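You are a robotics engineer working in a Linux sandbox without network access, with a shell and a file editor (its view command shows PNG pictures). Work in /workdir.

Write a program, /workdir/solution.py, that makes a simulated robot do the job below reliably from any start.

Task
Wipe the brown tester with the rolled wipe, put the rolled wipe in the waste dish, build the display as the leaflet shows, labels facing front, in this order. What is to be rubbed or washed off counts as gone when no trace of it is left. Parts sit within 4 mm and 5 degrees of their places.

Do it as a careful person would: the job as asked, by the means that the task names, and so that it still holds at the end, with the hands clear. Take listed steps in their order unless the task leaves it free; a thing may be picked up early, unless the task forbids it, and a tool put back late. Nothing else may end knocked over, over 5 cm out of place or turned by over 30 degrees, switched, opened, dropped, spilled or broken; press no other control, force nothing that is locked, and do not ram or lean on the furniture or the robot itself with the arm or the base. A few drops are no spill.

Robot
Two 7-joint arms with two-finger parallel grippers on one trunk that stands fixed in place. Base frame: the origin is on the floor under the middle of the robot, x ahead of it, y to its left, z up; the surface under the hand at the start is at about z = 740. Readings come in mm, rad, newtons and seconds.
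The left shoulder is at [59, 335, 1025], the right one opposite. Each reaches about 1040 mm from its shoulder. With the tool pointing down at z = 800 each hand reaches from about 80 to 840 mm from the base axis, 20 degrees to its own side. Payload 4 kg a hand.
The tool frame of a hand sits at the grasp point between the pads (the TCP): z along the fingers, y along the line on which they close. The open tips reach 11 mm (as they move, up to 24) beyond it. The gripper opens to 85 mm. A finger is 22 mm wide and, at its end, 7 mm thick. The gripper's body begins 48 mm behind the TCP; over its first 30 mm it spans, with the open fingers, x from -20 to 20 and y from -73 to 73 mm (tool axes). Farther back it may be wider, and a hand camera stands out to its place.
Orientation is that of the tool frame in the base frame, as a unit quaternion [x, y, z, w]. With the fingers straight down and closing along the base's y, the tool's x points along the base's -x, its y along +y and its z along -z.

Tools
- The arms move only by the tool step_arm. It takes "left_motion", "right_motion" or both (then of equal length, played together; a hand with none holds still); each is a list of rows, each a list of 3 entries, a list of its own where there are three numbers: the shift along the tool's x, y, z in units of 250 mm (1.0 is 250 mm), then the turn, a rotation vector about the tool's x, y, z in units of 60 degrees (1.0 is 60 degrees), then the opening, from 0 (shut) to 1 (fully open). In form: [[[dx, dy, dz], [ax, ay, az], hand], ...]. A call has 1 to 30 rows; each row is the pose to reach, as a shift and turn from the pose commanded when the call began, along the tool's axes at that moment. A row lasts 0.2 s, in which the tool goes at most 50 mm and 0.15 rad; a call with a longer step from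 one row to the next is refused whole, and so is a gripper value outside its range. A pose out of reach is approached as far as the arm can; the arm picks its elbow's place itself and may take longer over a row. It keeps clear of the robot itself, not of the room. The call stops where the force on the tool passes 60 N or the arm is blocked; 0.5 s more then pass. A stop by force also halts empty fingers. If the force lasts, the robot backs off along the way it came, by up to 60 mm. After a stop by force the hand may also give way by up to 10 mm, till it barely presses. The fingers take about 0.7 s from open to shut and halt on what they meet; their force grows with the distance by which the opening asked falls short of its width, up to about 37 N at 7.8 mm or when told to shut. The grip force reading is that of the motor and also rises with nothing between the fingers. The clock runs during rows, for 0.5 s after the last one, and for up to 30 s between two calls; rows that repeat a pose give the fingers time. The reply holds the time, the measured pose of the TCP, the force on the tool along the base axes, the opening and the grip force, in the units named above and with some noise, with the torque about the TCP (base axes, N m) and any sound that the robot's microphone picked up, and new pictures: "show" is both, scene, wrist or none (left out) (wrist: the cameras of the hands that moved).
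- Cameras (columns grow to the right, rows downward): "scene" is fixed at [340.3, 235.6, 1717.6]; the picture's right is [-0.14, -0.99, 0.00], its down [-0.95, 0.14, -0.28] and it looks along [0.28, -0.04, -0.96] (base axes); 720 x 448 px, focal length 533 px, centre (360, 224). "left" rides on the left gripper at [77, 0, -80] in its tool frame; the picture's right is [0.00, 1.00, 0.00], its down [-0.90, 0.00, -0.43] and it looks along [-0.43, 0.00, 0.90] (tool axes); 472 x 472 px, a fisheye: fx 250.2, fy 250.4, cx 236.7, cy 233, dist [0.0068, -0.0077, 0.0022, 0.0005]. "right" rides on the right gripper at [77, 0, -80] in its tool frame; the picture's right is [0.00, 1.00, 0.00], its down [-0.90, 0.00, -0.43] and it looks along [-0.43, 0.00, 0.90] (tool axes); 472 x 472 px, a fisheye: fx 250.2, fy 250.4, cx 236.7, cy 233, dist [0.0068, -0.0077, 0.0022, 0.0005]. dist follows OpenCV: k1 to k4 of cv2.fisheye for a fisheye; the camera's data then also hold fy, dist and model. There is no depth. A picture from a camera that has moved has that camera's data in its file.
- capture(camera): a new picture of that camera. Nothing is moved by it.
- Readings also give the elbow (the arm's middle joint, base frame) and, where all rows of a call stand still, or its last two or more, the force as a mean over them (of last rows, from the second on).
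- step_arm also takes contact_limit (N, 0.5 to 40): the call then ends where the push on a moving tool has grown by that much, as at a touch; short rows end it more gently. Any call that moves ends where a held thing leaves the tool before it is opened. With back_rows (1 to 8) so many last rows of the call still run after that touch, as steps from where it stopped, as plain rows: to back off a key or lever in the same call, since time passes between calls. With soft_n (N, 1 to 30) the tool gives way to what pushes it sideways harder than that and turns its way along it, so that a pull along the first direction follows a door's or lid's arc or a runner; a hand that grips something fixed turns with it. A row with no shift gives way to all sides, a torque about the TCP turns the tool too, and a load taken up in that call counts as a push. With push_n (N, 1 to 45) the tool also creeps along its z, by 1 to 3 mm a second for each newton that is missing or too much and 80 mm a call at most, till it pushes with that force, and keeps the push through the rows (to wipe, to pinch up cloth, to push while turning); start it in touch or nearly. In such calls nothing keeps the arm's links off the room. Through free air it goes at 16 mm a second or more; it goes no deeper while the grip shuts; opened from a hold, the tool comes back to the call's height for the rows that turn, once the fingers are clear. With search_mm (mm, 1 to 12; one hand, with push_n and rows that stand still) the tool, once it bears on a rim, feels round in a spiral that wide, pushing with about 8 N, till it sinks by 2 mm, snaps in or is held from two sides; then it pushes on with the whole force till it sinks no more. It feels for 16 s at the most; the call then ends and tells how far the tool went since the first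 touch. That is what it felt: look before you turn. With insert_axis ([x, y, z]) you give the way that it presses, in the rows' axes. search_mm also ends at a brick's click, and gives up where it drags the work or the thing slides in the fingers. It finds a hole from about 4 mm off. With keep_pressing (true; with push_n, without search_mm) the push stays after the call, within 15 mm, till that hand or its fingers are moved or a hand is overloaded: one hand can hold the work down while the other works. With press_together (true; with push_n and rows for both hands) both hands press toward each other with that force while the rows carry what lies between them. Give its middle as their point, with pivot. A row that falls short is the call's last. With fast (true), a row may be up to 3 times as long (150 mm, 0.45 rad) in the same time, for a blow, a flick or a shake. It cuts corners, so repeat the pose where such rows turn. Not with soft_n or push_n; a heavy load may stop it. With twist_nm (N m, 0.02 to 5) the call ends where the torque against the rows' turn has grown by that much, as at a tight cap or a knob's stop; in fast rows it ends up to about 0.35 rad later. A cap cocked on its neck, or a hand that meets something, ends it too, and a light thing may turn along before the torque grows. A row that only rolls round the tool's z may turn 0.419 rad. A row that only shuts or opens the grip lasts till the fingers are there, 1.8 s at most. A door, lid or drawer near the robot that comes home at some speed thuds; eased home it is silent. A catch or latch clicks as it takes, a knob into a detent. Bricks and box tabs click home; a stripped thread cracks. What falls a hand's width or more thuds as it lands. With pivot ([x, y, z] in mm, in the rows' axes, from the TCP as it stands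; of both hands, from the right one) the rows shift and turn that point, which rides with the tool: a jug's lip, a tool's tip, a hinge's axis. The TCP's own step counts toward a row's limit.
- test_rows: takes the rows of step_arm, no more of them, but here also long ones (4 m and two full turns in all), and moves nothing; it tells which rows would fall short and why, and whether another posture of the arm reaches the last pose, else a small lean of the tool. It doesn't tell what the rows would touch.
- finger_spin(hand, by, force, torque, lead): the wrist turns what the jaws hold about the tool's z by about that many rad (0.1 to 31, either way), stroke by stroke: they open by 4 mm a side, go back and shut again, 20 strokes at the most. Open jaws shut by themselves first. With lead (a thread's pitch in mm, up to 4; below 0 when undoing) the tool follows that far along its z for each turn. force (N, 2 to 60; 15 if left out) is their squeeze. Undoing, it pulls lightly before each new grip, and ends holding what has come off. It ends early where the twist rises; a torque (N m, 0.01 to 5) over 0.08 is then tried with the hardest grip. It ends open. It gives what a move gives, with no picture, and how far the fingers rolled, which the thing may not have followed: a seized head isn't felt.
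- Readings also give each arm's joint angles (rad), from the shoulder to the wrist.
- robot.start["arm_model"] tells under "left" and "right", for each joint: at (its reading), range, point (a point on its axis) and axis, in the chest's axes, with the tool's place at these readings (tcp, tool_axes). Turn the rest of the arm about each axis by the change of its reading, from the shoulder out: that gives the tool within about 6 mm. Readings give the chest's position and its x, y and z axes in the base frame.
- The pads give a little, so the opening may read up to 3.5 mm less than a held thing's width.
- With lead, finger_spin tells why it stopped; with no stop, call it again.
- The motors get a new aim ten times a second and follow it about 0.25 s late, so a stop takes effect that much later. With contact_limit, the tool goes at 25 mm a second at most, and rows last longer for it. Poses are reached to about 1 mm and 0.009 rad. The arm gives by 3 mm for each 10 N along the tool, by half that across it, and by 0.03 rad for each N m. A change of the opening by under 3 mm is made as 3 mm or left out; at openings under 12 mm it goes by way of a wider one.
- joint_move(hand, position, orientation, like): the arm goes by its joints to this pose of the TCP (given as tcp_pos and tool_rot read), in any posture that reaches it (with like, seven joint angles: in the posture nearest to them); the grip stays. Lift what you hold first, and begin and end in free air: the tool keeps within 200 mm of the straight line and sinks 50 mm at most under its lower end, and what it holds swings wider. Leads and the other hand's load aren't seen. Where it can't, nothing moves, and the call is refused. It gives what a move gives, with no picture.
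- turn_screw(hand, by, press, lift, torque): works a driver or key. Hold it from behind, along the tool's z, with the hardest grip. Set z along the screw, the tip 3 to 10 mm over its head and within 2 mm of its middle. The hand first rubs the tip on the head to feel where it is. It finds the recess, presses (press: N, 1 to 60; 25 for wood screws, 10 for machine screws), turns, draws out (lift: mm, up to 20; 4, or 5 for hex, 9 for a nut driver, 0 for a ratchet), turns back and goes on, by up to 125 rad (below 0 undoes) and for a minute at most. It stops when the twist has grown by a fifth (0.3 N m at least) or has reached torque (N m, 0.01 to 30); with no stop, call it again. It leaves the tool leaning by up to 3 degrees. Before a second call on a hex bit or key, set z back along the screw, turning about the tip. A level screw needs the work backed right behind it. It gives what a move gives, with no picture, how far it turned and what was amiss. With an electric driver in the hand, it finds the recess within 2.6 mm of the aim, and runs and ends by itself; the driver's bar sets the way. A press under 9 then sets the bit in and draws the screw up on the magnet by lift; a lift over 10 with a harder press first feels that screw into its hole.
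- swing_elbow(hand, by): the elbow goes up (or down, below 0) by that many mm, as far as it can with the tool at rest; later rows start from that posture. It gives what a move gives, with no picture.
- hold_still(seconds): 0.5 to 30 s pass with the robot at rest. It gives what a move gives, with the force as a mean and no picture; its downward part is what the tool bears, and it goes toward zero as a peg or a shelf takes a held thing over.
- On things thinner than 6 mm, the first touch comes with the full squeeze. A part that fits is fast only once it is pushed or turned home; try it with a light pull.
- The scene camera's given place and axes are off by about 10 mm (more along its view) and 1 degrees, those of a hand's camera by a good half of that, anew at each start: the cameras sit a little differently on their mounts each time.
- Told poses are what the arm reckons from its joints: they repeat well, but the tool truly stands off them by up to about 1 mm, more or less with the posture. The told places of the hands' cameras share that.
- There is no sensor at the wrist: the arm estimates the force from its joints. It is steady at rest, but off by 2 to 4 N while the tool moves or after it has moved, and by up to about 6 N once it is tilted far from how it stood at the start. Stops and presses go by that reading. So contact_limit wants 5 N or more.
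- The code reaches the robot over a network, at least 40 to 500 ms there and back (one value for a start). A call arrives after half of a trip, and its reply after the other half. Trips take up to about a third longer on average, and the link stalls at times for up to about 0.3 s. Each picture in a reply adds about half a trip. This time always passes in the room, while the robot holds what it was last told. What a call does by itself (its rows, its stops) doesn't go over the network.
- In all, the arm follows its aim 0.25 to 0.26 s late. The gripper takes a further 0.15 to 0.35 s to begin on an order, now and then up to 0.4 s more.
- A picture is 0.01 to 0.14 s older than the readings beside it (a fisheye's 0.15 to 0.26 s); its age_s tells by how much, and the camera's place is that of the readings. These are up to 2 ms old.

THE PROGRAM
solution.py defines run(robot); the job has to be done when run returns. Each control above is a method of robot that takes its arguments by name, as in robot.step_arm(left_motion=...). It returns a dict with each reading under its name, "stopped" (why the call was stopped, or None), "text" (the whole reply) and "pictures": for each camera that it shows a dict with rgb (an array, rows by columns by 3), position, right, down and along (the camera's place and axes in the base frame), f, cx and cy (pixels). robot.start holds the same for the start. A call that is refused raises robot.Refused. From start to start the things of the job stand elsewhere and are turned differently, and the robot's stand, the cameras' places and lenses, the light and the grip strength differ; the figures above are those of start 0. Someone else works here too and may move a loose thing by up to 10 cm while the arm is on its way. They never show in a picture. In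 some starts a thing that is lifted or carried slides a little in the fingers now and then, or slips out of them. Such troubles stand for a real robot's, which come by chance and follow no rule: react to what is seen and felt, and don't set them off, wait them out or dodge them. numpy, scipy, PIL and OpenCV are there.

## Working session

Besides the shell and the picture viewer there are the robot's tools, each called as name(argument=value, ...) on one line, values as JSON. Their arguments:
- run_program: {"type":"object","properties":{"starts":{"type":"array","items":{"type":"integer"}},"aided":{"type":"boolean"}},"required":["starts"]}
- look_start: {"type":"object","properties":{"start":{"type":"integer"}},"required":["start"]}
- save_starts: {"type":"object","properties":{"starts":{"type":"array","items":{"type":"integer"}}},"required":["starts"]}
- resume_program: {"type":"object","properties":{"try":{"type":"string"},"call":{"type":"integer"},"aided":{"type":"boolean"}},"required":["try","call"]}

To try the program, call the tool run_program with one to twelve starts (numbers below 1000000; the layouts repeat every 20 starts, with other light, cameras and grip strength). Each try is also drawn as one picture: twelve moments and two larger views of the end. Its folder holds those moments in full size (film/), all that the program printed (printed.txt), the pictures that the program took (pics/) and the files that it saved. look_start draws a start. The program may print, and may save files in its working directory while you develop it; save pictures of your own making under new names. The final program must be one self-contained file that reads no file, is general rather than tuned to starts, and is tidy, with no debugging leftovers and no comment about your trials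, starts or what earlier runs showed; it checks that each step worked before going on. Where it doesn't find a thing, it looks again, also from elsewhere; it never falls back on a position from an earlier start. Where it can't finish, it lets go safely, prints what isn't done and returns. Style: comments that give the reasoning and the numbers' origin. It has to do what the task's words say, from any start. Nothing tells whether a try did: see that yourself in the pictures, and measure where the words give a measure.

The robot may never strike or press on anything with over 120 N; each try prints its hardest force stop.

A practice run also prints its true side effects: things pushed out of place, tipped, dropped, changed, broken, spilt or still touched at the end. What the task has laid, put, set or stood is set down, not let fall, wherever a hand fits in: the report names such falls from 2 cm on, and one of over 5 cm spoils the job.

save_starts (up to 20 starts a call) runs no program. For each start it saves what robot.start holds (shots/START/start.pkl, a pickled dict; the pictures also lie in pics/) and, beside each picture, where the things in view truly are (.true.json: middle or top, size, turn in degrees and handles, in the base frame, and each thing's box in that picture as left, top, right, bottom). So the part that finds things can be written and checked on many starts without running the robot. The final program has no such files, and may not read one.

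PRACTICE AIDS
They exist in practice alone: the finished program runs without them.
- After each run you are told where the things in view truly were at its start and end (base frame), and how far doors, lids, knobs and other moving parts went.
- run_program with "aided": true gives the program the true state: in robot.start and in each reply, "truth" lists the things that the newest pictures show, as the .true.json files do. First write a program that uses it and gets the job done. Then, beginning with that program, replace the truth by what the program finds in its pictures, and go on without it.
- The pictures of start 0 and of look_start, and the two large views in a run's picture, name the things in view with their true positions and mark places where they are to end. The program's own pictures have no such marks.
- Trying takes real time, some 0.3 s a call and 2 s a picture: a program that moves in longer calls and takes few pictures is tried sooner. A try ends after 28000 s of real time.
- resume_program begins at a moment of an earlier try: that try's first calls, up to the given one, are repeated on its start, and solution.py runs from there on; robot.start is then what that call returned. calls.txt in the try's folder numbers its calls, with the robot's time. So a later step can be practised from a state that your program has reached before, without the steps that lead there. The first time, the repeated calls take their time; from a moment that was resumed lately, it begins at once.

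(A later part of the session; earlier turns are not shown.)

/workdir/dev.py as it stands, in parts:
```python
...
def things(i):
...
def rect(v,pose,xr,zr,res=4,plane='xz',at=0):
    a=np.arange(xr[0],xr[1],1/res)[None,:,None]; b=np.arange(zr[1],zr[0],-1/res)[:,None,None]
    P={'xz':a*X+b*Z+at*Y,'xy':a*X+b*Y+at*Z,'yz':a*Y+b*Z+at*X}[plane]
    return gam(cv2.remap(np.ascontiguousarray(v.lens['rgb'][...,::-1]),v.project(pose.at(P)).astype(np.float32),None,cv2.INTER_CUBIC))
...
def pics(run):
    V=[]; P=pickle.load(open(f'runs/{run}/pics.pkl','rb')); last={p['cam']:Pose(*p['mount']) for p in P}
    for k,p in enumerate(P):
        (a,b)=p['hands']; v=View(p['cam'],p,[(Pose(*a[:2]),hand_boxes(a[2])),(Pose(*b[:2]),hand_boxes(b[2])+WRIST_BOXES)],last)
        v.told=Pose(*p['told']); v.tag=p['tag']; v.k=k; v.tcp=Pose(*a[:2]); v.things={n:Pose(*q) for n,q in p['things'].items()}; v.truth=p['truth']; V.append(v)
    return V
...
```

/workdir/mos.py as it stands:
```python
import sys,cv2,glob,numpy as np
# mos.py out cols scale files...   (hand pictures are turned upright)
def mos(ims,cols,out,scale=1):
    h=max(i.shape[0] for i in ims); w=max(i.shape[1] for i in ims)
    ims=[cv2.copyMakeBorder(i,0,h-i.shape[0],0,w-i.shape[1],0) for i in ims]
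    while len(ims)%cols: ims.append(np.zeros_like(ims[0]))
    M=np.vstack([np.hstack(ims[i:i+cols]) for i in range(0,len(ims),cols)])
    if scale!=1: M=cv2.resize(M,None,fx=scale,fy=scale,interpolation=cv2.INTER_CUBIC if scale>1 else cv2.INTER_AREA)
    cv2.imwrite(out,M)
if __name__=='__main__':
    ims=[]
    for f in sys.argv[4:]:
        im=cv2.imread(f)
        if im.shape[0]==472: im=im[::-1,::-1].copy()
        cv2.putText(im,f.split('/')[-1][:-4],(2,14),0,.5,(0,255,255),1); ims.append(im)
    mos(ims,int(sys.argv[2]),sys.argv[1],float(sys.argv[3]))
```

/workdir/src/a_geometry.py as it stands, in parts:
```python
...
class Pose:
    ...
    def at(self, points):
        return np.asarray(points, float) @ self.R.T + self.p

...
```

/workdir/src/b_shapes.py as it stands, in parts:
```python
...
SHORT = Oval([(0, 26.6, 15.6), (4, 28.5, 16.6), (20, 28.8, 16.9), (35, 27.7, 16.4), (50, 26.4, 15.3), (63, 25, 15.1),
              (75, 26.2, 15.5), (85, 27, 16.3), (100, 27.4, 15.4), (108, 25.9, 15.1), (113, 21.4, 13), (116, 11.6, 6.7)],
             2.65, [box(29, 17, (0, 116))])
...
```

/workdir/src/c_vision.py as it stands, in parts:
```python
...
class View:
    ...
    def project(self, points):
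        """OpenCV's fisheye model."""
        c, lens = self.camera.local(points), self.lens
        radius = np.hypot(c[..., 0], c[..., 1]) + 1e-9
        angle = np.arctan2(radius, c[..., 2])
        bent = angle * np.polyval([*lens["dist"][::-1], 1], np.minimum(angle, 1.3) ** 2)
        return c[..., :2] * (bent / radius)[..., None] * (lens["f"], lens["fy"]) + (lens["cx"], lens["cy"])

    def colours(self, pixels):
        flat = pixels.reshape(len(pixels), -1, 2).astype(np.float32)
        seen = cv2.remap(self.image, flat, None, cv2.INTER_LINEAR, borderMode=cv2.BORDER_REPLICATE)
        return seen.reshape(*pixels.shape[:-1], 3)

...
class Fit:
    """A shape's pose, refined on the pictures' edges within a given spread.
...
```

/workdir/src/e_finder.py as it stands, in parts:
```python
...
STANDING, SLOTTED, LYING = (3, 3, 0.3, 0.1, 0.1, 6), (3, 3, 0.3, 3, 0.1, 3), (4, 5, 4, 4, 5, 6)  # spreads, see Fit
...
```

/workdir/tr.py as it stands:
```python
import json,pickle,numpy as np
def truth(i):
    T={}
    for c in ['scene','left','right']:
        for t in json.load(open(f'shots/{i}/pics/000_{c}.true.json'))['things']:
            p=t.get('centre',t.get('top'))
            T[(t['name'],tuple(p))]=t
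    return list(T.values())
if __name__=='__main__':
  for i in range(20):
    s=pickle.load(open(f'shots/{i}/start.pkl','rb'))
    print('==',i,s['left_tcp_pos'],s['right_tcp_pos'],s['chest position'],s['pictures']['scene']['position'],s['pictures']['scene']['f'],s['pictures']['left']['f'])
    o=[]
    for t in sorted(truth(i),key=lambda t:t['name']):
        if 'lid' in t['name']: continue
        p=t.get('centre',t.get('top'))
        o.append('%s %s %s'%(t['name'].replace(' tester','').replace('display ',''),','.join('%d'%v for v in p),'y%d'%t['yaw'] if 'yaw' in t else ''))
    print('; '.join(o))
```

```bash
cd /workdir && cat src/g_wipe.py src/h_run.py src/z_debug.py src/y_fake.txt src/y_noasm.txt; cat dev.py
```

```text
# ---------------------------------------------------------------------------
# Wiping. The right hand holds the brown tester, the left one the wipe.
# ---------------------------------------------------------------------------

# The tool in the axes of the spot that it rubs (z into the surface). It leans by 30 degrees,
# so that the corner of the fingertips, which the wipe covers, follows the tester's curves.
RUBBING = Pose(-turn(Y, 30) @ FINGERTIP, turn(Y, 30))
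LID_GRIPS = [side_grip(SHORT, yaw, 78) for yaw in (90, 270)]  # nearly level, so the camera is clear of the left hand
CAP_GRIPS = [Grip(104 * Z, yaw, 0, 53.5, 20) for yaw in (90, 270)]  # high up, to leave the sides free
SPINS = (-90, 0, 90, 180)  # narrow and wide sides in turn, within the last joint's range


class Station:
    """A place on the strip of table to wipe at. The left hand works from the side of `bearing`."""

    def __init__(self, y, bearing):
        self.upright = standing(STRIP_X - 3, y, TABLE, bearing - 90)
        self.seats = [Seat(self.upright * standing(0, 0, 0, yaw)) for yaw in (0, 180)]
        # Leaning by 50 degrees toward the right hand, the tester offers its side to the left one.
        self.lean = self.upright.R @ turn(X, 50) @ turn(Z, -12)
        self.inward = self.lean @ turn(X, 90)
        self.waiting = self.on_lid(self.upright, -70) + 170 * Y
        self.watching = Pose(self.upright.p + 13 * Z, self.inward) * Pose((-100, 55, -90))

    @staticmethod
    def on_lid(tester, depth, across=0):
        """The left tool, leaning toward its own side, with its fingertips `depth` under the lid's top."""
        return Pose(tester.at((across, 0, SHORT.height - depth)), turn(Z, -90) @ DOWN) * RUBBING

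    def holder(self, spin, hold):
        """The right tool, spun about its axis, such that the edge of the tester's foot rests on the table.

        Pressed on, the tester would swing between the fingers; the table stops that.
        """
        R = self.lean @ turn(Z, spin + 90) @ DOWN
        foot = self.upright.p - (SHORT.skin @ (R @ hold.R)[2]).min() * Z
        return Pose(foot - R @ hold.p, R)

    def on_side(self, tester, z, depth):
        """The left tool, with its fingertips `depth` under the tester's skin at height z."""
        inward = self.inward[:, 2]
        radius = (SHORT.surface(max(z, 4), np.arange(0, 360, 5)) @ (inward @ tester.R)).max()
        return Pose(tester.at((0, 0, z)) + (depth - radius) * inward, self.inward) * RUBBING


class Wiper(Builder):
    """Wipes the brown tester's lid and its four sides, and throws the wipe away."""

    station = None

    def station_cost(self, station):
        """Both arms work most easily near y = 120; what counts more is room for the hands and the tester."""
        hold = CAP_GRIPS[0].pose.inverse()
        holders = [station.holder(spin, hold) for spin in range(0, 360, 45)]
        rubbers = [station.on_side(holders[0] * hold, z, 0) for z in (0, 95)]
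        solids = self.solids(skip=[self.things["brown"], self.left.load])
        gaps = [clearance(poses, body, solids) for poses, body in (
            ([station.upright * LID_GRIPS[0].pose, *holders], [(Pose(), hand_boxes(70) + WRIST_BOXES)]),
            ([station.waiting, station.watching, *rubbers], [(Pose(), hand_boxes(4) + WRIST_BOXES)]),
            ([station.upright], [(Pose(), SHORT.boxes)]))]
        return abs(station.upright.p[1] - 120) / 50 + (np.maximum(1 - np.concatenate(gaps) / 25, 0) ** 2).sum() * 4

    def stand_at_station(self):
        """Brings the brown tester to a station unless it stands at one."""
        brown = self.things["brown"]
        if self.station and brown not in (self.left.load, self.right.load):
            if any((np.abs(seat.pose.offset(brown.pose)) < (6, 6, 3, 0.1, 0.1, 0.15)).all() for seat in self.station.seats):
                return
        middle = self.things["base"].pose.p[1]
        self.station = min((Station(middle + shift, bearing) for shift in range(-100, 101, 20) for bearing in (52, 45, 59)),
                           key=self.station_cost)
        if brown.pose.tilt < 45 and brown not in (self.left.load, self.right.load):
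            self.settle_label(brown)
        self.carry(brown, self.station.seats)

    def take_wipe(self):
        wipe, grips = self.things["wipe"], grips_for(WIPE)
        if not self.left.load:
            costs = self.grip_costs(self.left, wipe, Seat(wipe.pose), grips)
            if np.isinf(costs.min()):
                raise Trouble("the left hand can't get at the wipe")
            self.pick(self.left, wipe, grips[costs.argmin()], 60)
            self.left.hold = grips[0].pose.inverse()  # it is limp, and hangs alike from every pinch

    def hover(self, grips):
        """Brings the right hand over the tester, for that grip which has the camera toward the left hand."""
        brown = self.things["brown"]
        grip = max(grips, key=lambda grip: (brown.pose * grip.pose).R[:, 0] @ self.station.upright.R[:, 1])
        tool, self.right.opening = brown.pose * grip.pose + 60 * Z, grip.opening
        self.lean_into(self.right, tool, tool.p)
        return grip

    def hold_tester(self, grips):
        """With the wipe in the left hand, the right one takes hold of the tester at its station."""
        self.stand_at_station()
        self.take_wipe()
        self.travel(self.left, self.station.waiting)
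        self.grasp(self.right, self.things["brown"], self.hover(grips))

    def touch(self, tool_at):
        """The depth at which the wipe bears on the tester; `tool_at` gives the left tool for a depth."""
        for _ in range(2):
            self.move(self.left, tool_at(-10), 15)
            touched = self.move(self.left, tool_at(12), 2, contact_limit=7)
            depth = (self.left.pose.at(FINGERTIP) - tool_at(0).at(FINGERTIP)) @ (tool_at(1).p - tool_at(0).p)
            if touched and depth > -6:
                return depth
        raise Trouble("the wipe doesn't meet the tester where it should")

    def lid_view(self):
        self.hover(CAP_GRIPS)
        return self.snap(self.right)

    def wipe_lid(self):
        left, brown = self.left, self.things["brown"]
        self.stand_at_station()
        if not left.load:
            self.park(left)
            self.lid_view()
        self.hold_tester(LID_GRIPS)
        above = Station.on_lid(brown.pose, -50)
        self.move(left, above)
        depth = self.touch(lambda depth: Station.on_lid(brown.pose, depth)) + 0.5
        # The arm lags by a row, so each end of a stroke is given twice.
        strokes = [Station.on_lid(brown.pose, depth, across) for across in (20, 20, -20, -20) * 6 + (0,)]
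        self.play({left: strokes + chain([strokes[-1], above, self.station.waiting])})
        self.release(self.right)
        self.lid_view()

    def watch(self, spin):
        """A picture of the side that is up. That of a narrow side also tells how the tester sits in the fingers."""
        right, brown = self.right, self.things["brown"]
        view = self.snap(self.left)
        swung = [brown.pose.turned(turn(right.pose.R[:, 1], angle), right.pose.at(PINCH)) for angle in range(-12, 13, 4)]
        fit = max((Fit(SHORT, pose, [view], self.slack(right)) for pose in swung), key=lambda fit: fit.support)
        if fit.support < brown.least_support:
            brown.least_support *= 0.8
            raise Trouble("the brown tester is not seen well in the fingers")
        if spin % 180:
            right.hold = right.pose.inverse() * fit.pose
        return view, fit.pose

    def rub_side(self, spin, press):
        """Strokes along one side, `press` mm deeper than the first touch."""
        left, right, station = self.left, self.right, self.station
        if spin % 180 == 0:  # between the table and the wipe the tester swings back into line with the fingers
            right.hold = right.hold.turned(turn(Y, np.degrees(np.arcsin(right.hold.R[0, 2]))), PINCH)
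        holder = station.holder(spin, right.hold)
        tester = holder * right.hold
        self.play({right: straight(right.aim, holder, 8), left: straight(left.aim, station.on_side(tester, 30, -35))})
        depth = self.touch(lambda depth: station.on_side(tester, 30, depth)) + press
        top = 86 if spin % 180 else 95  # the right hand's fingers cover the narrow sides from z = 96 on
        self.play({left: [station.on_side(tester, z, depth) for z in (0, 0, 32, 64, top, top, 64, 32) * 6]})
        if spin % 180:
            # Under the fingers there is no room for a stroke, so the tester is rolled under the wipe.
            holders = [holder * Pose(R=turn(Z, angle)) + 2 * Z for angle in (0, 0) + (15, 30, 10, -10, -30, -15, 0) * 4]
            rubbers = [station.on_side(pose * right.hold, top, depth) for pose in holders]
            self.play({right: holders, left: [station.on_side(tester, 64, depth), *rubbers[1:]]})
        self.play({left: chain([left.aim, station.on_side(tester, 60, -35), station.watching])})
        self.lift(right, 20)

    def roll_to(self, spin, now):
        """Rolls the lifted tester from one spin to another; a row that only rolls may turn by 24 degrees."""
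        angles = np.linspace(0, now - spin, abs(now - spin) // 22 + 2)
        self.play({self.right: [self.right.aim * Pose(R=turn(Z, angle)) for angle in angles[1:]]})

    def wipe_sides(self):
        left, right = self.arms
        self.hold_tester(CAP_GRIPS)
        self.lift(right, 30)
        tool = self.station.holder(0, right.hold) + 25 * Z
        self.lean_into(right, tool, (tool * right.hold).p)
        self.travel(left, self.station.watching)
        for before, spin in zip((0, *SPINS), SPINS):
            self.roll_to(spin, before)
            self.watch(spin)
            self.rub_side(spin, 1.5)
            self.watch(spin)
        self.roll_to(0, SPINS[-1])
        self.move(right, self.station.holder(0, right.hold))

    def discard_wipe(self):
        left, dish = self.left, self.things["dish"]
        self.take_wipe()
        rim_points = dish.pose.at(DISH.edges[0])
        if not self.refit(dish, [self.look(left, dish, rim_points, 180, 65, 300)]):
            raise Moved(dish)
        seat, grips = Seat(dish.pose + 5 * Z, hover=(0, 0, 80)), grips_for(WIPE)
        tool = seat.pose * grips[self.grip_costs(left, dish, seat, grips).argmin()].pose
        self.travel(left, tool + 80 * Z)
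        self.move(left, tool, 20)
        self.release(left, 18)  # opened any wider, the fingers would wedge in the dish
        self.look(left, dish, rim_points, 180, 70, 230)

    def put_aside(self):
        """The clean tester waits on the tray, with its label to the front."""
        brown, front = self.things["brown"], self.things["base"].pose.yaw
        if self.right.load:
            self.park(self.left)
            self.lift(self.right, 25)
            self.carry(brown, [min(self.stops(brown), key=lambda stop: abs(wrap(stop.pose.yaw - front)) / 60
                                   + 2 * (stop.pose.p[2] == TABLE)
                                   + self.grip_costs(self.right, brown, stop, [self.right.grip])[0])])


def run(robot):
    job = Wiper(robot)
    steps = [("find the things", job.survey), ("wipe the brown tester's lid", job.wipe_lid),
             ("wipe the brown tester's sides", job.wipe_sides), ("put the wipe in the waste dish", job.discard_wipe),
             ("set the brown tester aside", job.put_aside),
             *((f"set the {name} in the display", job.install, name) for name in SEATS),
             ("check the display", job.review)]
    for done, (_, *step) in enumerate(steps):
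        try:
            job.insist(*step)
        except Trouble as trouble:
            print(f"Stopped: {trouble}. Not done: {'; '.join(words for words, *_ in steps[done:])}.")
            break
    job.let_go()
    for doubt in job.doubts:
        print(f"Not confirmed: {doubt}.")


# ---- development only ----
import pickle, sys, traceback
_LOG, _PICS, _S = open("log.txt", "w"), [], {"t": 0, "n": 0, "truth": {}, "job": None, "snd": set()}
np.set_printoptions(precision=1, suppress=True, linewidth=200)
def _log(*a): print("%6.1f #%d" % (_S["t"], _S["n"]), *a, file=_LOG, flush=True)
def _stack(): return [f.name for f in traceback.extract_stack()[:-2] if "solution" in f.filename and not f.name.startswith("_") and f.name != "run"]
def _pp(p): return "(%.1f %.1f %.1f y%.1f t%.1f)" % (*p.p, p.yaw, p.tilt)
def _d(a, b): return a.offset(b) * np.array([1, 1, 1, 57.3, 57.3, 57.3])
_call0 = Mover.call
def _call(self, control, **k):
    _S["job"] = self; _S["n"] += 1
    try: r = _call0(self, control, **k)
    except Dropped as e:
        _log("DROPPED", e.thing.name, "/".join(_stack()[-4:]), [a.pose.p for a in self.arms]); raise
    except self.robot.Refused as e:
        _S["n"] -= 1; _log("REFUSED", control, e); raise
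    _S["t"] = r["time"]
    odd = [l for l in r["text"].split("\n") if not l.startswith(("time", "left_", "right_", "chest", "left joints", "right joints", "picture", "truth")) and l.strip()]
    if "show" not in k:
        hs = [a for a in self.arms if f"{a.name}_motion" in k or k.get("hand") == a.name]
        _log(" ", "/".join(_stack()[-3:-1]), control if control != "step_arm" else "", {q: v for q, v in k.items() if "motion" not in q and control == "step_arm"} or "",
             *["%s%d %s o%.1f F%s q%s" % (a.name[0].upper(), len(k.get(f"{a.name}_motion", [])), a.pose.p, a.gap, a.force, a.joints) for a in hs], " | ".join(o[:260] for o in odd))
    tr = r.get("truth"); tr = tr.get("things", []) if isinstance(tr, dict) else tr or []
    _S["last_truth"] = tr
    for t in tr:
        if "centre" in t and "lid" not in t["name"] and "board" not in t["name"] and "cheek" not in t["name"]:
            old = _S["truth"].get(t["name"]); _S["truth"][t["name"]] = t
            if old and np.linalg.norm(np.subtract(old["centre"], t["centre"])) > 2.5 or old and abs(wrap(old.get("yaw", 0) - t.get("yaw", 0))) > 4:
                _log("    TRUTH", t["name"], old["centre"], old.get("yaw"), "->", t["centre"], t.get("yaw"), "tilt", t.get("tilt"))
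    return r
Mover.call = _call
_snap0 = Finder.snap
def _snap(self, arm):
    v = _snap0(self, arm); st = _stack()
    _PICS.append(dict(v.lens, cam=arm.name, tag="/".join(st), t=_S["t"], n=_S["n"], told=(v.told.p, v.told.R), mount=(self.mounts[arm.name].p, self.mounts[arm.name].R),
                      hands=[(a.pose.p, a.pose.R, float(a.gap)) for a in (arm, self.other(arm))], things={n: (t.pose.p, t.pose.R) for n, t in self.things.items()}, truth=_S["last_truth"]))
    v.k = len(_PICS) - 1; _log("  pic", v.k, arm.name); return v
Finder.snap = _snap
_fit0 = Fit.__init__
def _fit(self, shape, guess, views, *a, **k):
    _fit0(self, shape, guess, views, *a, **k); st = _stack()
    if st[-1] not in ("calibrate", "<listcomp>", "<genexpr>", "seek") and (st[-1] != "confirmed" or self.support > .36):
        nm = [n for n, v in globals().items() if v is shape]
        _log("  FIT", "/".join(st[-2:]), nm[0] if nm else "?", [v.k for v in views], "sup %.2f n %d" % (self.support, self.count), _pp(self.pose), "d", _d(guess, self.pose))
Fit.__init__ = _fit
def _trace(cls, name, show):
    f = getattr(cls, name)
    def _g(self, *a, **k):
        try: r = f(self, *a, **k)
        except Exception as e:
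            _log("EXC in", name, type(e).__name__, e); raise
        s = show(self, r, *a, **k)
        if s: _log(name.upper(), s)
        return r
    setattr(cls, name, _g)
_trace(Finder, "survey", lambda s, r: "bias %s " % s.right.bias + " ".join(n + _pp(t.pose) for n, t in s.things.items()))
_trace(Finder, "seek", lambda s, r, *a, **k: " ".join(_pp(t.pose) for t in r) or "nothing")
_trace(Finder, "find_again", lambda s, r, t: t.name + _pp(t.pose))
_trace(Finder, "read_label", lambda s, r, t, v: "%s %.2f yaw %.0f" % (t.name, t.facing, t.pose.yaw))
_trace(Builder, "plan", lambda s, r, t, g, *a, **k: "%s %s tilt %.0f width %.0f -> %s" % (t.name, r[0].name, 180 - r[1].pose.tilt, r[1].width, _pp(r[2].pose)))
_trace(Builder, "refit_from_two_sides", lambda s, r, a, t, sp: "GAUGE %s slide %s" % (t.name, _d(a.grip.pose, t.pose.inverse() * a.pose)) if a.load else None)
_trace(Builder, "is_seated", lambda s, r, t, *_: "INSPECT %s %s off %s" % (t.name, r, _d(s.things["base"].pose * SEATS[t.name].pose, t.pose)))
_trace(Builder, "install", lambda s, r, n, *a: n + " done")
_trace(Wiper, "touch", lambda s, r, *a: "depth %.1f" % r)
_trace(Wiper, "watch", lambda s, r, *a: _PICS[r[0].k].update(fit=(r[1].p, r[1].R)) or "GAUGE pic %d slide %s" % (r[0].k, _d(s.right.grip.pose, r[1].inverse() * s.right.pose)))
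_trace(Wiper, "stand_at_station", lambda s, r: _pp(s.station.upright))
for _n in ("wipe_lid", "wipe_sides", "discard_wipe", "put_aside", "review", "recover"): _trace(Wiper, _n, lambda *a, **k: "done")
_run0 = run
def run(robot):
    try: _run0(robot)
    except Exception:
        traceback.print_exc(file=_LOG); print(traceback.format_exc()[-90:])
    finally:
        _log("END"); pickle.dump(_PICS, open("pics.pkl", "wb"))
def _fake_take(self):
    a = self.left
    if not a.load:
        wipe, grips = self.things["wipe"], grips_for(WIPE); g = grips[self.grip_costs(a, wipe, Seat(wipe.pose), grips).argmin()]
        self.park(self.right); a.opening = g.opening; self.travel(a, a.within_reach(wipe.pose * g.pose + 60 * Z)); self.refit(wipe, [self.snap(a)])
        self.move(a, wipe.pose * g.pose, 20); self.refit(wipe, [self.snap(a)]); self.lift(a, 60); self.set_opening(a, 0)
        a.load, a.grip, a.hold = wipe, g, grips[0].pose.inverse(); g.width = -9
Wiper.take_wipe = _fake_take

Builder.install = lambda s, n: None
Builder.review = lambda s: None
import sys,pickle,json,glob,time
src=''.join(open(f).read() for f in sorted(glob.glob('/workdir/src/[a-h]_*.py')))
exec(src)
from mos import mos
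from geo import gam
np.set_printoptions(precision=2,suppress=True,linewidth=170)
def load(path,opening=85):
    mounts={'left':Pose(),'right':Pose()}; V=[]
    for p in pickle.load(open(path,'rb')):
        t=Pose(*p['tcp']); v=View(p['cam'],p,[(t,hand_boxes(p.get('opening',opening)))],mounts); v.tag=p['tag']; v.tcp=t; V.append(v)
    return V,mounts
def draw(v,items,scale=2,solids=(),crop=None):
    im=cv2.resize(gam(np.ascontiguousarray(v.lens['rgb'][...,::-1])),None,fx=scale,fy=scale,interpolation=cv2.INTER_CUBIC); al=[]
    for sh,pose in items:
        P=pose.at(sh.outline(pose.local(v.camera.p))[0]); ok=v.sees(P,[*solids,(pose,sh.hiders)])
        for u,o in zip(v.project(P),ok):
            if o: cv2.circle(im,tuple(int(a) for a in ((u+.5)*scale-.5)*16),int(16*.8),(255,0,255) ,-1,cv2.LINE_AA,4); al.append(u)
    if crop:
        c=((np.min(al,0)+np.max(al,0))/2*scale).astype(int) if al else np.array([236*scale]*2); im=cv2.copyMakeBorder(im,crop,crop,crop,crop,0)[c[1]:c[1]+2*crop,c[0]:c[0]+2*crop]
    return np.ascontiguousarray(im[::-1,::-1])
import re
BY={1:120,2:20,3:20,4:20,5:220,6:20,7:20,8:20,9:120,10:120}
def refine_shape(build,P,free,groups,spread,windows=(4,3,2,1.5,1,1,1),verbose=True,reg=.05):
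    # groups: list of [pose, views, solids]
    P=dict(P)
    for window in windows:
        sh=build(P); alt=[build({**P,k:P[k]+1e-3}) for k in free]; H=np.eye(len(free))*reg; g=np.zeros(len(free)); sup=[]
        for G in groups:
            f=Fit(sh,G[0],G[1],spread,G[2],windows=(window,window)); pose=f.pose; sup.append(f.support); G[3:]=[pose]
            if spread[0]>5: G[0]=pose
            Js=[];Jp=[];o=[];c=[]
            for v in G[1]:
                eye=pose.local(v.camera.p); pts=sh.outline(eye)[0]; seen=v.sees(pose.at(pts),[*G[2],(pose,sh.hiders)])
                if not seen.any(): continue
                off,cr,sl=measure(sh,pose,v,G[2],window)
                D=[]
                for a in alt:
                    q=a.outline(eye)[0]; D.append((q-pts)[seen]/1e-3 if q.shape==pts.shape else 0*pts[seen])
                D=np.array(D); D[np.abs(D)>20]=0
                Js.append(np.einsum('kni,ni->nk',D,sl[:,:3])); Jp.append(sl); o.append(off); c.append(cr)
            if not o: continue
            Js,Jp,o,c=map(np.concatenate,(Js,Jp,o,c)); w=c/(1+(2*o/window)**2)/window**2
            A=Jp.T@(Jp*w[:,None])+np.diag(np.r_[spread[:3],np.radians(spread[3:])]**-2.); B=Jp.T@(Js*w[:,None])
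            H+=Js.T@(Js*w[:,None])-B.T@np.linalg.solve(A,B); g+=Js.T@(w*o)
        d=np.linalg.solve(H,g)
        for k,x in zip(free,d): P[k]+=float(np.clip(x,-3,3))
        if verbose: print(window,'support %.3f'%np.mean(sup),'step %.2f'%np.abs(d).max())
    print({k:round(P[k],2) for k in free}); print('sd',np.sqrt(np.diag(np.linalg.inv(H))))
    return P
from tr import truth
BY[1]=170
def calibrated(i,run='016'):
    V,M=load(f'runs/{run}_start{i}/pics.pkl'); f=f'v/mount{run}_{i}.pkl'
    import os
    if not os.path.exists(f):
        pickle.dump({h:(lambda m:(m[0].p,m[0].R,m[1].p))(calibrate([v for v in V if v.hand==h],standing(625,BY[i%20],740,-90))) for h in M},open(f,'wb'))
    for h,m in pickle.load(open(f,'rb')).items():
        M[h]=Pose(*m[:2])
        for v in V:
            if v.hand==h: v.told=v.told+(np.array([625,BY[i%20],740])-m[2])
    return V
def things(i):
    o={}
    for t in truth(i):
        if 'centre' not in t or 'lid' in t['name']: continue
        n=t['name'].split()[-1 if 'tester' not in t['name'] and 'header' not in t['name'] else 0]
        if n=='wipe':
            c=np.array(t['own_corners']); o[n]=standing(*t['centre'][:2],748,azimuth(c[1]+c[2]-c[0]-c[3])); continue
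        if n in o: n+='2'
        o[n]=standing(*t['centre'][:2],t['foot_top_z'][0],t['yaw'])
    return o
def rect(v,pose,xr,zr,res=4,plane='xz',at=0):
    a=np.arange(xr[0],xr[1],1/res)[None,:,None]; b=np.arange(zr[1],zr[0],-1/res)[:,None,None]
    P={'xz':a*X+b*Z+at*Y,'xy':a*X+b*Y+at*Z,'yz':a*Y+b*Z+at*X}[plane]
    return gam(cv2.remap(np.ascontiguousarray(v.lens['rgb'][...,::-1]),v.project(pose.at(P)).astype(np.float32),None,cv2.INTER_CUBIC))
from geo import grid
SHAPES=lambda n: {'base':BASE,'header':HEADER,'rail':RAIL,'dish':DISH,'wipe':WIPE}.get(n) or (CHEEK if 'cheek' in n else TALL if n in TINTS[TALL] else SHORT)
def pics(run):
    V=[]; P=pickle.load(open(f'runs/{run}/pics.pkl','rb')); last={p['cam']:Pose(*p['mount']) for p in P}
    for k,p in enumerate(P):
        (a,b)=p['hands']; v=View(p['cam'],p,[(Pose(*a[:2]),hand_boxes(a[2])),(Pose(*b[:2]),hand_boxes(b[2])+WRIST_BOXES)],last)
        v.told=Pose(*p['told']); v.tag=p['tag']; v.k=k; v.tcp=Pose(*a[:2]); v.things={n:Pose(*q) for n,q in p['things'].items()}; v.truth=p['truth']; V.append(v)
    return V
def solids_of(v,skip=()): return [(p,SHAPES(n).boxes) for n,p in v.things.items() if n not in skip]
def anchor(v):
    b=v.things['base']; f=Fit(BASE,b,[v],(2,2,1,.2,.2,.2),solids_of(v,['base'])); v.told=b*f.pose.inverse()*v.told; return f
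def ruler(im,xr,zr,res,step=10):
    im=np.ascontiguousarray(im)
    for x in range(int(np.ceil(xr[0]/step))*step,int(xr[1]),step):
        u=int((x-xr[0])*res); cv2.line(im,(u,0),(u,6),(0,255,255),1); cv2.putText(im,str(x),(u-8,16),0,.33,(0,255,255),1)
        for z in range(int(np.ceil(zr[0]/step))*step,int(zr[1]),step): cv2.circle(im,(u,int((zr[1]-z)*res)),1,(255,0,255),-1)
    for z in range(int(np.ceil(zr[0]/step))*step,int(zr[1]),step): cv2.putText(im,str(z),(0,int((zr[1]-z)*res)+3),0,.33,(0,255,255),1)
    return im
```

```bash
cd /workdir && sed -n 312,335p src/d_motion.py; sed -n 1,16p src/e_finder.py; cat t40.py; cat t38.py; cat lg.sh sh.sh; nproc; free -g | head -2
```

```text
        With the elbow at its highest the wrist simply bends backward. From any
        other place the elbow would swing far out and end at its joints' limits.
        """
        rows = righting(goal, about)[::-1]
        self.travel(arm, rows[0])
        if len(rows) > 6:
            self.call("swing_elbow", hand=arm.name, by=300)
        self.play({arm: chain([*rows, goal])})

    def park(self, arm):
        """Out of the other arm's way, high over the table's front corner. Only the wipe is taken along."""
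        if arm.load and arm.load.shape is not WIPE:
            return
        point = np.array([560 if arm.load else 450, 520 * arm.side, 1010.0])
        pose = Pose(point, arm.leaning(point, 60 * arm.side, 0))
        if np.linalg.norm(arm.aim.p - point) > 30:
            self.travel(arm, pose)
        # The elbow drifts from move to move; here there is room to bring it back.
        usual = arm.postures([pose])[0]
        if not arm.load and np.abs(arm.joints - usual).max() > 0.4:
            with contextlib.suppress(self.robot.Refused):
                self.call("joint_move", hand=arm.name, position=(point - arm.bias).tolist(),
                          orientation=Rotation.from_matrix(pose.R).as_quat().tolist(), like=usual.tolist())
                arm.aim = pose


# ---------------------------------------------------------------------------
# Finding the things and keeping track of them.
# ---------------------------------------------------------------------------

FOUND = 0.42  # over several pictures a shape has a support of 0.5 and more on its thing, 0.2 to 0.4 elsewhere
STANDING, SLOTTED, LYING = (3, 3, 0.3, 0.1, 0.1, 6), (3, 3, 0.3, 3, 0.1, 3), (4, 5, 4, 4, 5, 6)  # spreads, see Fit
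# A tester's colour as the log ratio of body to cap, which no light or camera changes by more than 0.15.
TINTS = {TALL: {"pink": (-0.28, -0.95, -0.76), "teal": (-1.21, -0.53, -0.54), "orange": (-0.07, -0.5, -1.07)},
         SHORT: {"brown": (-0.75, -0.9, -1.05), "grey": (0.27, 0.22, 0.11)}}
# Where the holders and the dish are on the parts' board, as seen from the header.
BOARD = {"first cheek": (CHEEK, -45, -49.5), "second cheek": (CHEEK, 45, -97), "rail": (RAIL, 0, -144.5),
         "dish": (DISH, 30, -198.5)}
# Each label has a patch that differs between front and back (a barcode, a fruit, beans): colour
# channel, heights, angles, heights of a plain band, and the log ratio above which it is the back.
from dev import *
class A: pass
def best(v2,name,R,sh,pose,solids):
    a=A(); a.hold=R.inverse()*pose; a.load=A(); a.load.shape=sh; sl=Builder.slack(None,a); c=R.R[:,1]; down=unit(c*c[2]-Z); out=[]
    for d in range(-7,29,7):
        for g in (0,-7,7):
            f=Fit(sh,pose.turned(turn(c,g),R.at(PINCH))+d*down,v2,sl,solids,(4,3,2,1.5)); out.append((f.support,d,g,f))
    return sorted(out,key=lambda e:-e[0])
t0=time.time(); n=0
for run in sys.argv[1:]:
    V=pics(run); P=pickle.load(open(f'runs/{run}/pics.pkl','rb')); o=[]
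    for v in V:
        if v.tag.endswith('place/refit_from_two_sides') and 'side_view' in V[v.k-1].tag:
            name=min(v.things,key=lambda n:np.linalg.norm(v.things[n].at(np.mean(SHAPES(n).boxes,(0,1)))-v.tcp.at((0,0,45))))
            v2=[V[v.k-1],v]
            for w in v2: anchor(w)
            r=best(v2,name,v.tcp,SHAPES(name),v.things[name],solids_of(v,[name])); f=r[0][3]; n+=1
            other=[e[0] for e in r if np.linalg.norm(e[3].pose.p-f.pose.p)>4]
            o.append('%s %d/%d dz%.0f'%(name[:2],100*f.support,100*max(other+[0]),f.pose.p[2]-v.things[name].p[2]))
    print(run[-3:],' | '.join(o))
print((time.time()-t0)/n)
from dev import *
def profile(v,pose):
    a0=round(azimuth(pose.local(v.camera.p))/90)*90
    c=v.colours(v.project(pose.at(SHORT.surface(np.arange(0,100)[:,None],a0+np.arange(-30,31,3.)))))+1
    return np.median(np.log(c[...,2]/c[...,0]),1),np.median(c[...,1],1)
for s in (160,42,45,47,48,52,55,59):
    run=f'023_start{s}'; V=pics(run); P=pickle.load(open(f'runs/{run}/pics.pkl','rb'))
    W=[(v,Pose(*P[v.k]['fit'])) for v in V if 'fit' in P[v.k]]
    white=np.median(profile(*W[2])[0][20:32])
    for b in (0,1):
        o=[]
        for k in range(4):
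            t,g=profile(*W[2*k+b]); t=t-white; e=4+np.diff(g[4:19]).argmax()
            zs=[(8,22),(30,48),(56,72),(82,88)] if k%2==0 else [(e-3,e-1),(81,87)]
            o.append(' '.join('%3d'%(-100*np.median(t[a:b_])) for a,b_ in zs)+(' e%d'%e if k%2 else ''))
        print('%3d'%s,' | '.join(o))
#!/bin/bash
# lg.sh run [width] [pattern]: the main events of a log
grep -E "${3:-PLAN|DROPPED|joint_move|GAUGE|INSPECT|EXC|TRUTH|REFUSED|FIND_AGAIN|stopped|END|reach|click|thud|TOUCH|done}" /workdir/runs/$1/log.txt | grep -v "as was asked" | sed -E "s/\{'contact_limit': ([0-9]+)\}/cl\1/; s/REFIT_FROM_TWO_SIDES //; s/IS_SEATED //; s/ +/ /g; s/^ ?[0-9.]+ //" | cut -c1-${2:-170}
#!/bin/bash
# sh.sh run from to [width]: log lines of calls from..to
awk -v a=$2 -v b=$3 '{n=substr($2,2)+0; if(n>=a&&n<=b)print}' /workdir/runs/$1/log.txt | grep -v "pic [0-9]* [lr]" | grep -v "${5:-XXXX}" | sed -E "s/\{'contact_limit': ([0-9]+)\}/cl\1/; s/ +/ /g; s/stops so far.*stopped/STOP/; s/stopped in row ([0-9]+) .*as much as was asked.*/TOUCH\1/; s/^ ?[0-9.]+ //; s/ tester//; s/refit_from_two_sides/r2/; s/\[ /[/g" | cut -c1-${4:-150}
2
               total        used        free      shared  buff/cache   available
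Mem:               3           0           3           0           0           3
```

```bash
cd /workdir && cat > t41.py <<'E'
from dev import *
rows=[]
for s in (160,42,45,47,48,52,55,59):
    V=pics(f'023_start{s}'); L=[v for v in V if 'lid_view' in v.tag]; D=[v for v in V if 'discard_wipe' in v.tag]; ims=[]; o=[]
    for v in L:
        pose=Fit(SHORT,v.things['brown'],[v],STANDING).pose
        ims.append(rect(v,pose,(-30,30),(-18,18),3,'xy',115))
        g=np.array([(x,y,115) for x in np.arange(-20,20.1,1) for y in np.arange(-11,11.1,1) if (x/20)**2+(y/11)**2<1]); c=v.colours(v.project(pose.at(g)))
        b=c.mean(1); m=np.median(c,0); o.append('med %3d %.2f p98 %.2f p90 %.2f p10 %.2f'%(m.mean(),np.log(m[2]/m[0]),np.percentile(b,98)/np.median(b),np.percentile(b,90)/np.median(b),np.percentile(b,10)/np.median(b)))
    for v in D:
        pose=v.things['dish']; ims.append(cv2.resize(rect(v,pose,(-80,80),(-36,36),1.5,'xy',8),(240,108)))
        g=np.stack(np.broadcast_arrays(np.arange(-60,60.1,1.5)[:,None],np.arange(-20,20.1,1.5),8),-1); c=np.log(v.colours(v.project(pose.at(g))).mean(-1)+10)
        c=cv2.GaussianBlur(c,(0,0),1); gr=np.hypot(*np.gradient(c)); o.append('gr %.3f %.3f'%(np.percentile(gr,90),gr.mean()))
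    print(s,' | '.join(o)); rows.append(np.hstack(ims))
w=max(r.shape[1] for r in rows); cv2.imwrite('v/a.png',np.vstack([np.pad(r,((0,0),(0,w-r.shape[1]),(0,0))) for r in rows]))
E
python3 t41.py
```

```text
160 med 178 -0.16 p98 1.04 p90 1.03 p10 0.97 | med 189 -0.21 p98 1.17 p90 1.08 p10 0.96 | gr 0.048 0.022 | gr 0.103 0.046
42 med 145 -0.27 p98 1.05 p90 1.04 p10 0.90 | med 170 -0.32 p98 1.19 p90 1.09 p10 0.89 | gr 0.046 0.021 | gr 0.092 0.042
45 med 192 -0.10 p98 1.03 p90 1.03 p10 0.97 | med 196 -0.16 p98 1.17 p90 1.08 p10 0.96 | gr 0.048 0.022 | gr 0.107 0.053
47 med 156 -0.25 p98 1.07 p90 1.05 p10 0.91 | med 178 -0.29 p98 1.15 p90 1.06 p10 0.90 | gr 0.033 0.016 | gr 0.130 0.061
48 med 162 -0.23 p98 1.05 p90 1.04 p10 0.84 | med 182 -0.28 p98 1.19 p90 1.08 p10 0.87 | gr 0.042 0.019 | gr 0.118 0.056
52 med 172 -0.15 p98 1.06 p90 1.05 p10 0.92 | med 154 -0.21 p98 1.16 p90 1.06 p10 0.90 | gr 0.050 0.023 | gr 0.102 0.050
55 med 175 -0.19 p98 1.03 p90 1.02 p10 0.96 | med 187 -0.25 p98 1.16 p90 1.07 p10 0.94 | gr 0.044 0.021 | gr 0.094 0.045
59 med 145 -0.18 p98 1.05 p90 1.04 p10 0.91 | med 160 -0.22 p98 1.15 p90 1.06 p10 0.92 | gr 0.034 0.016 | gr 0.118 0.059
```

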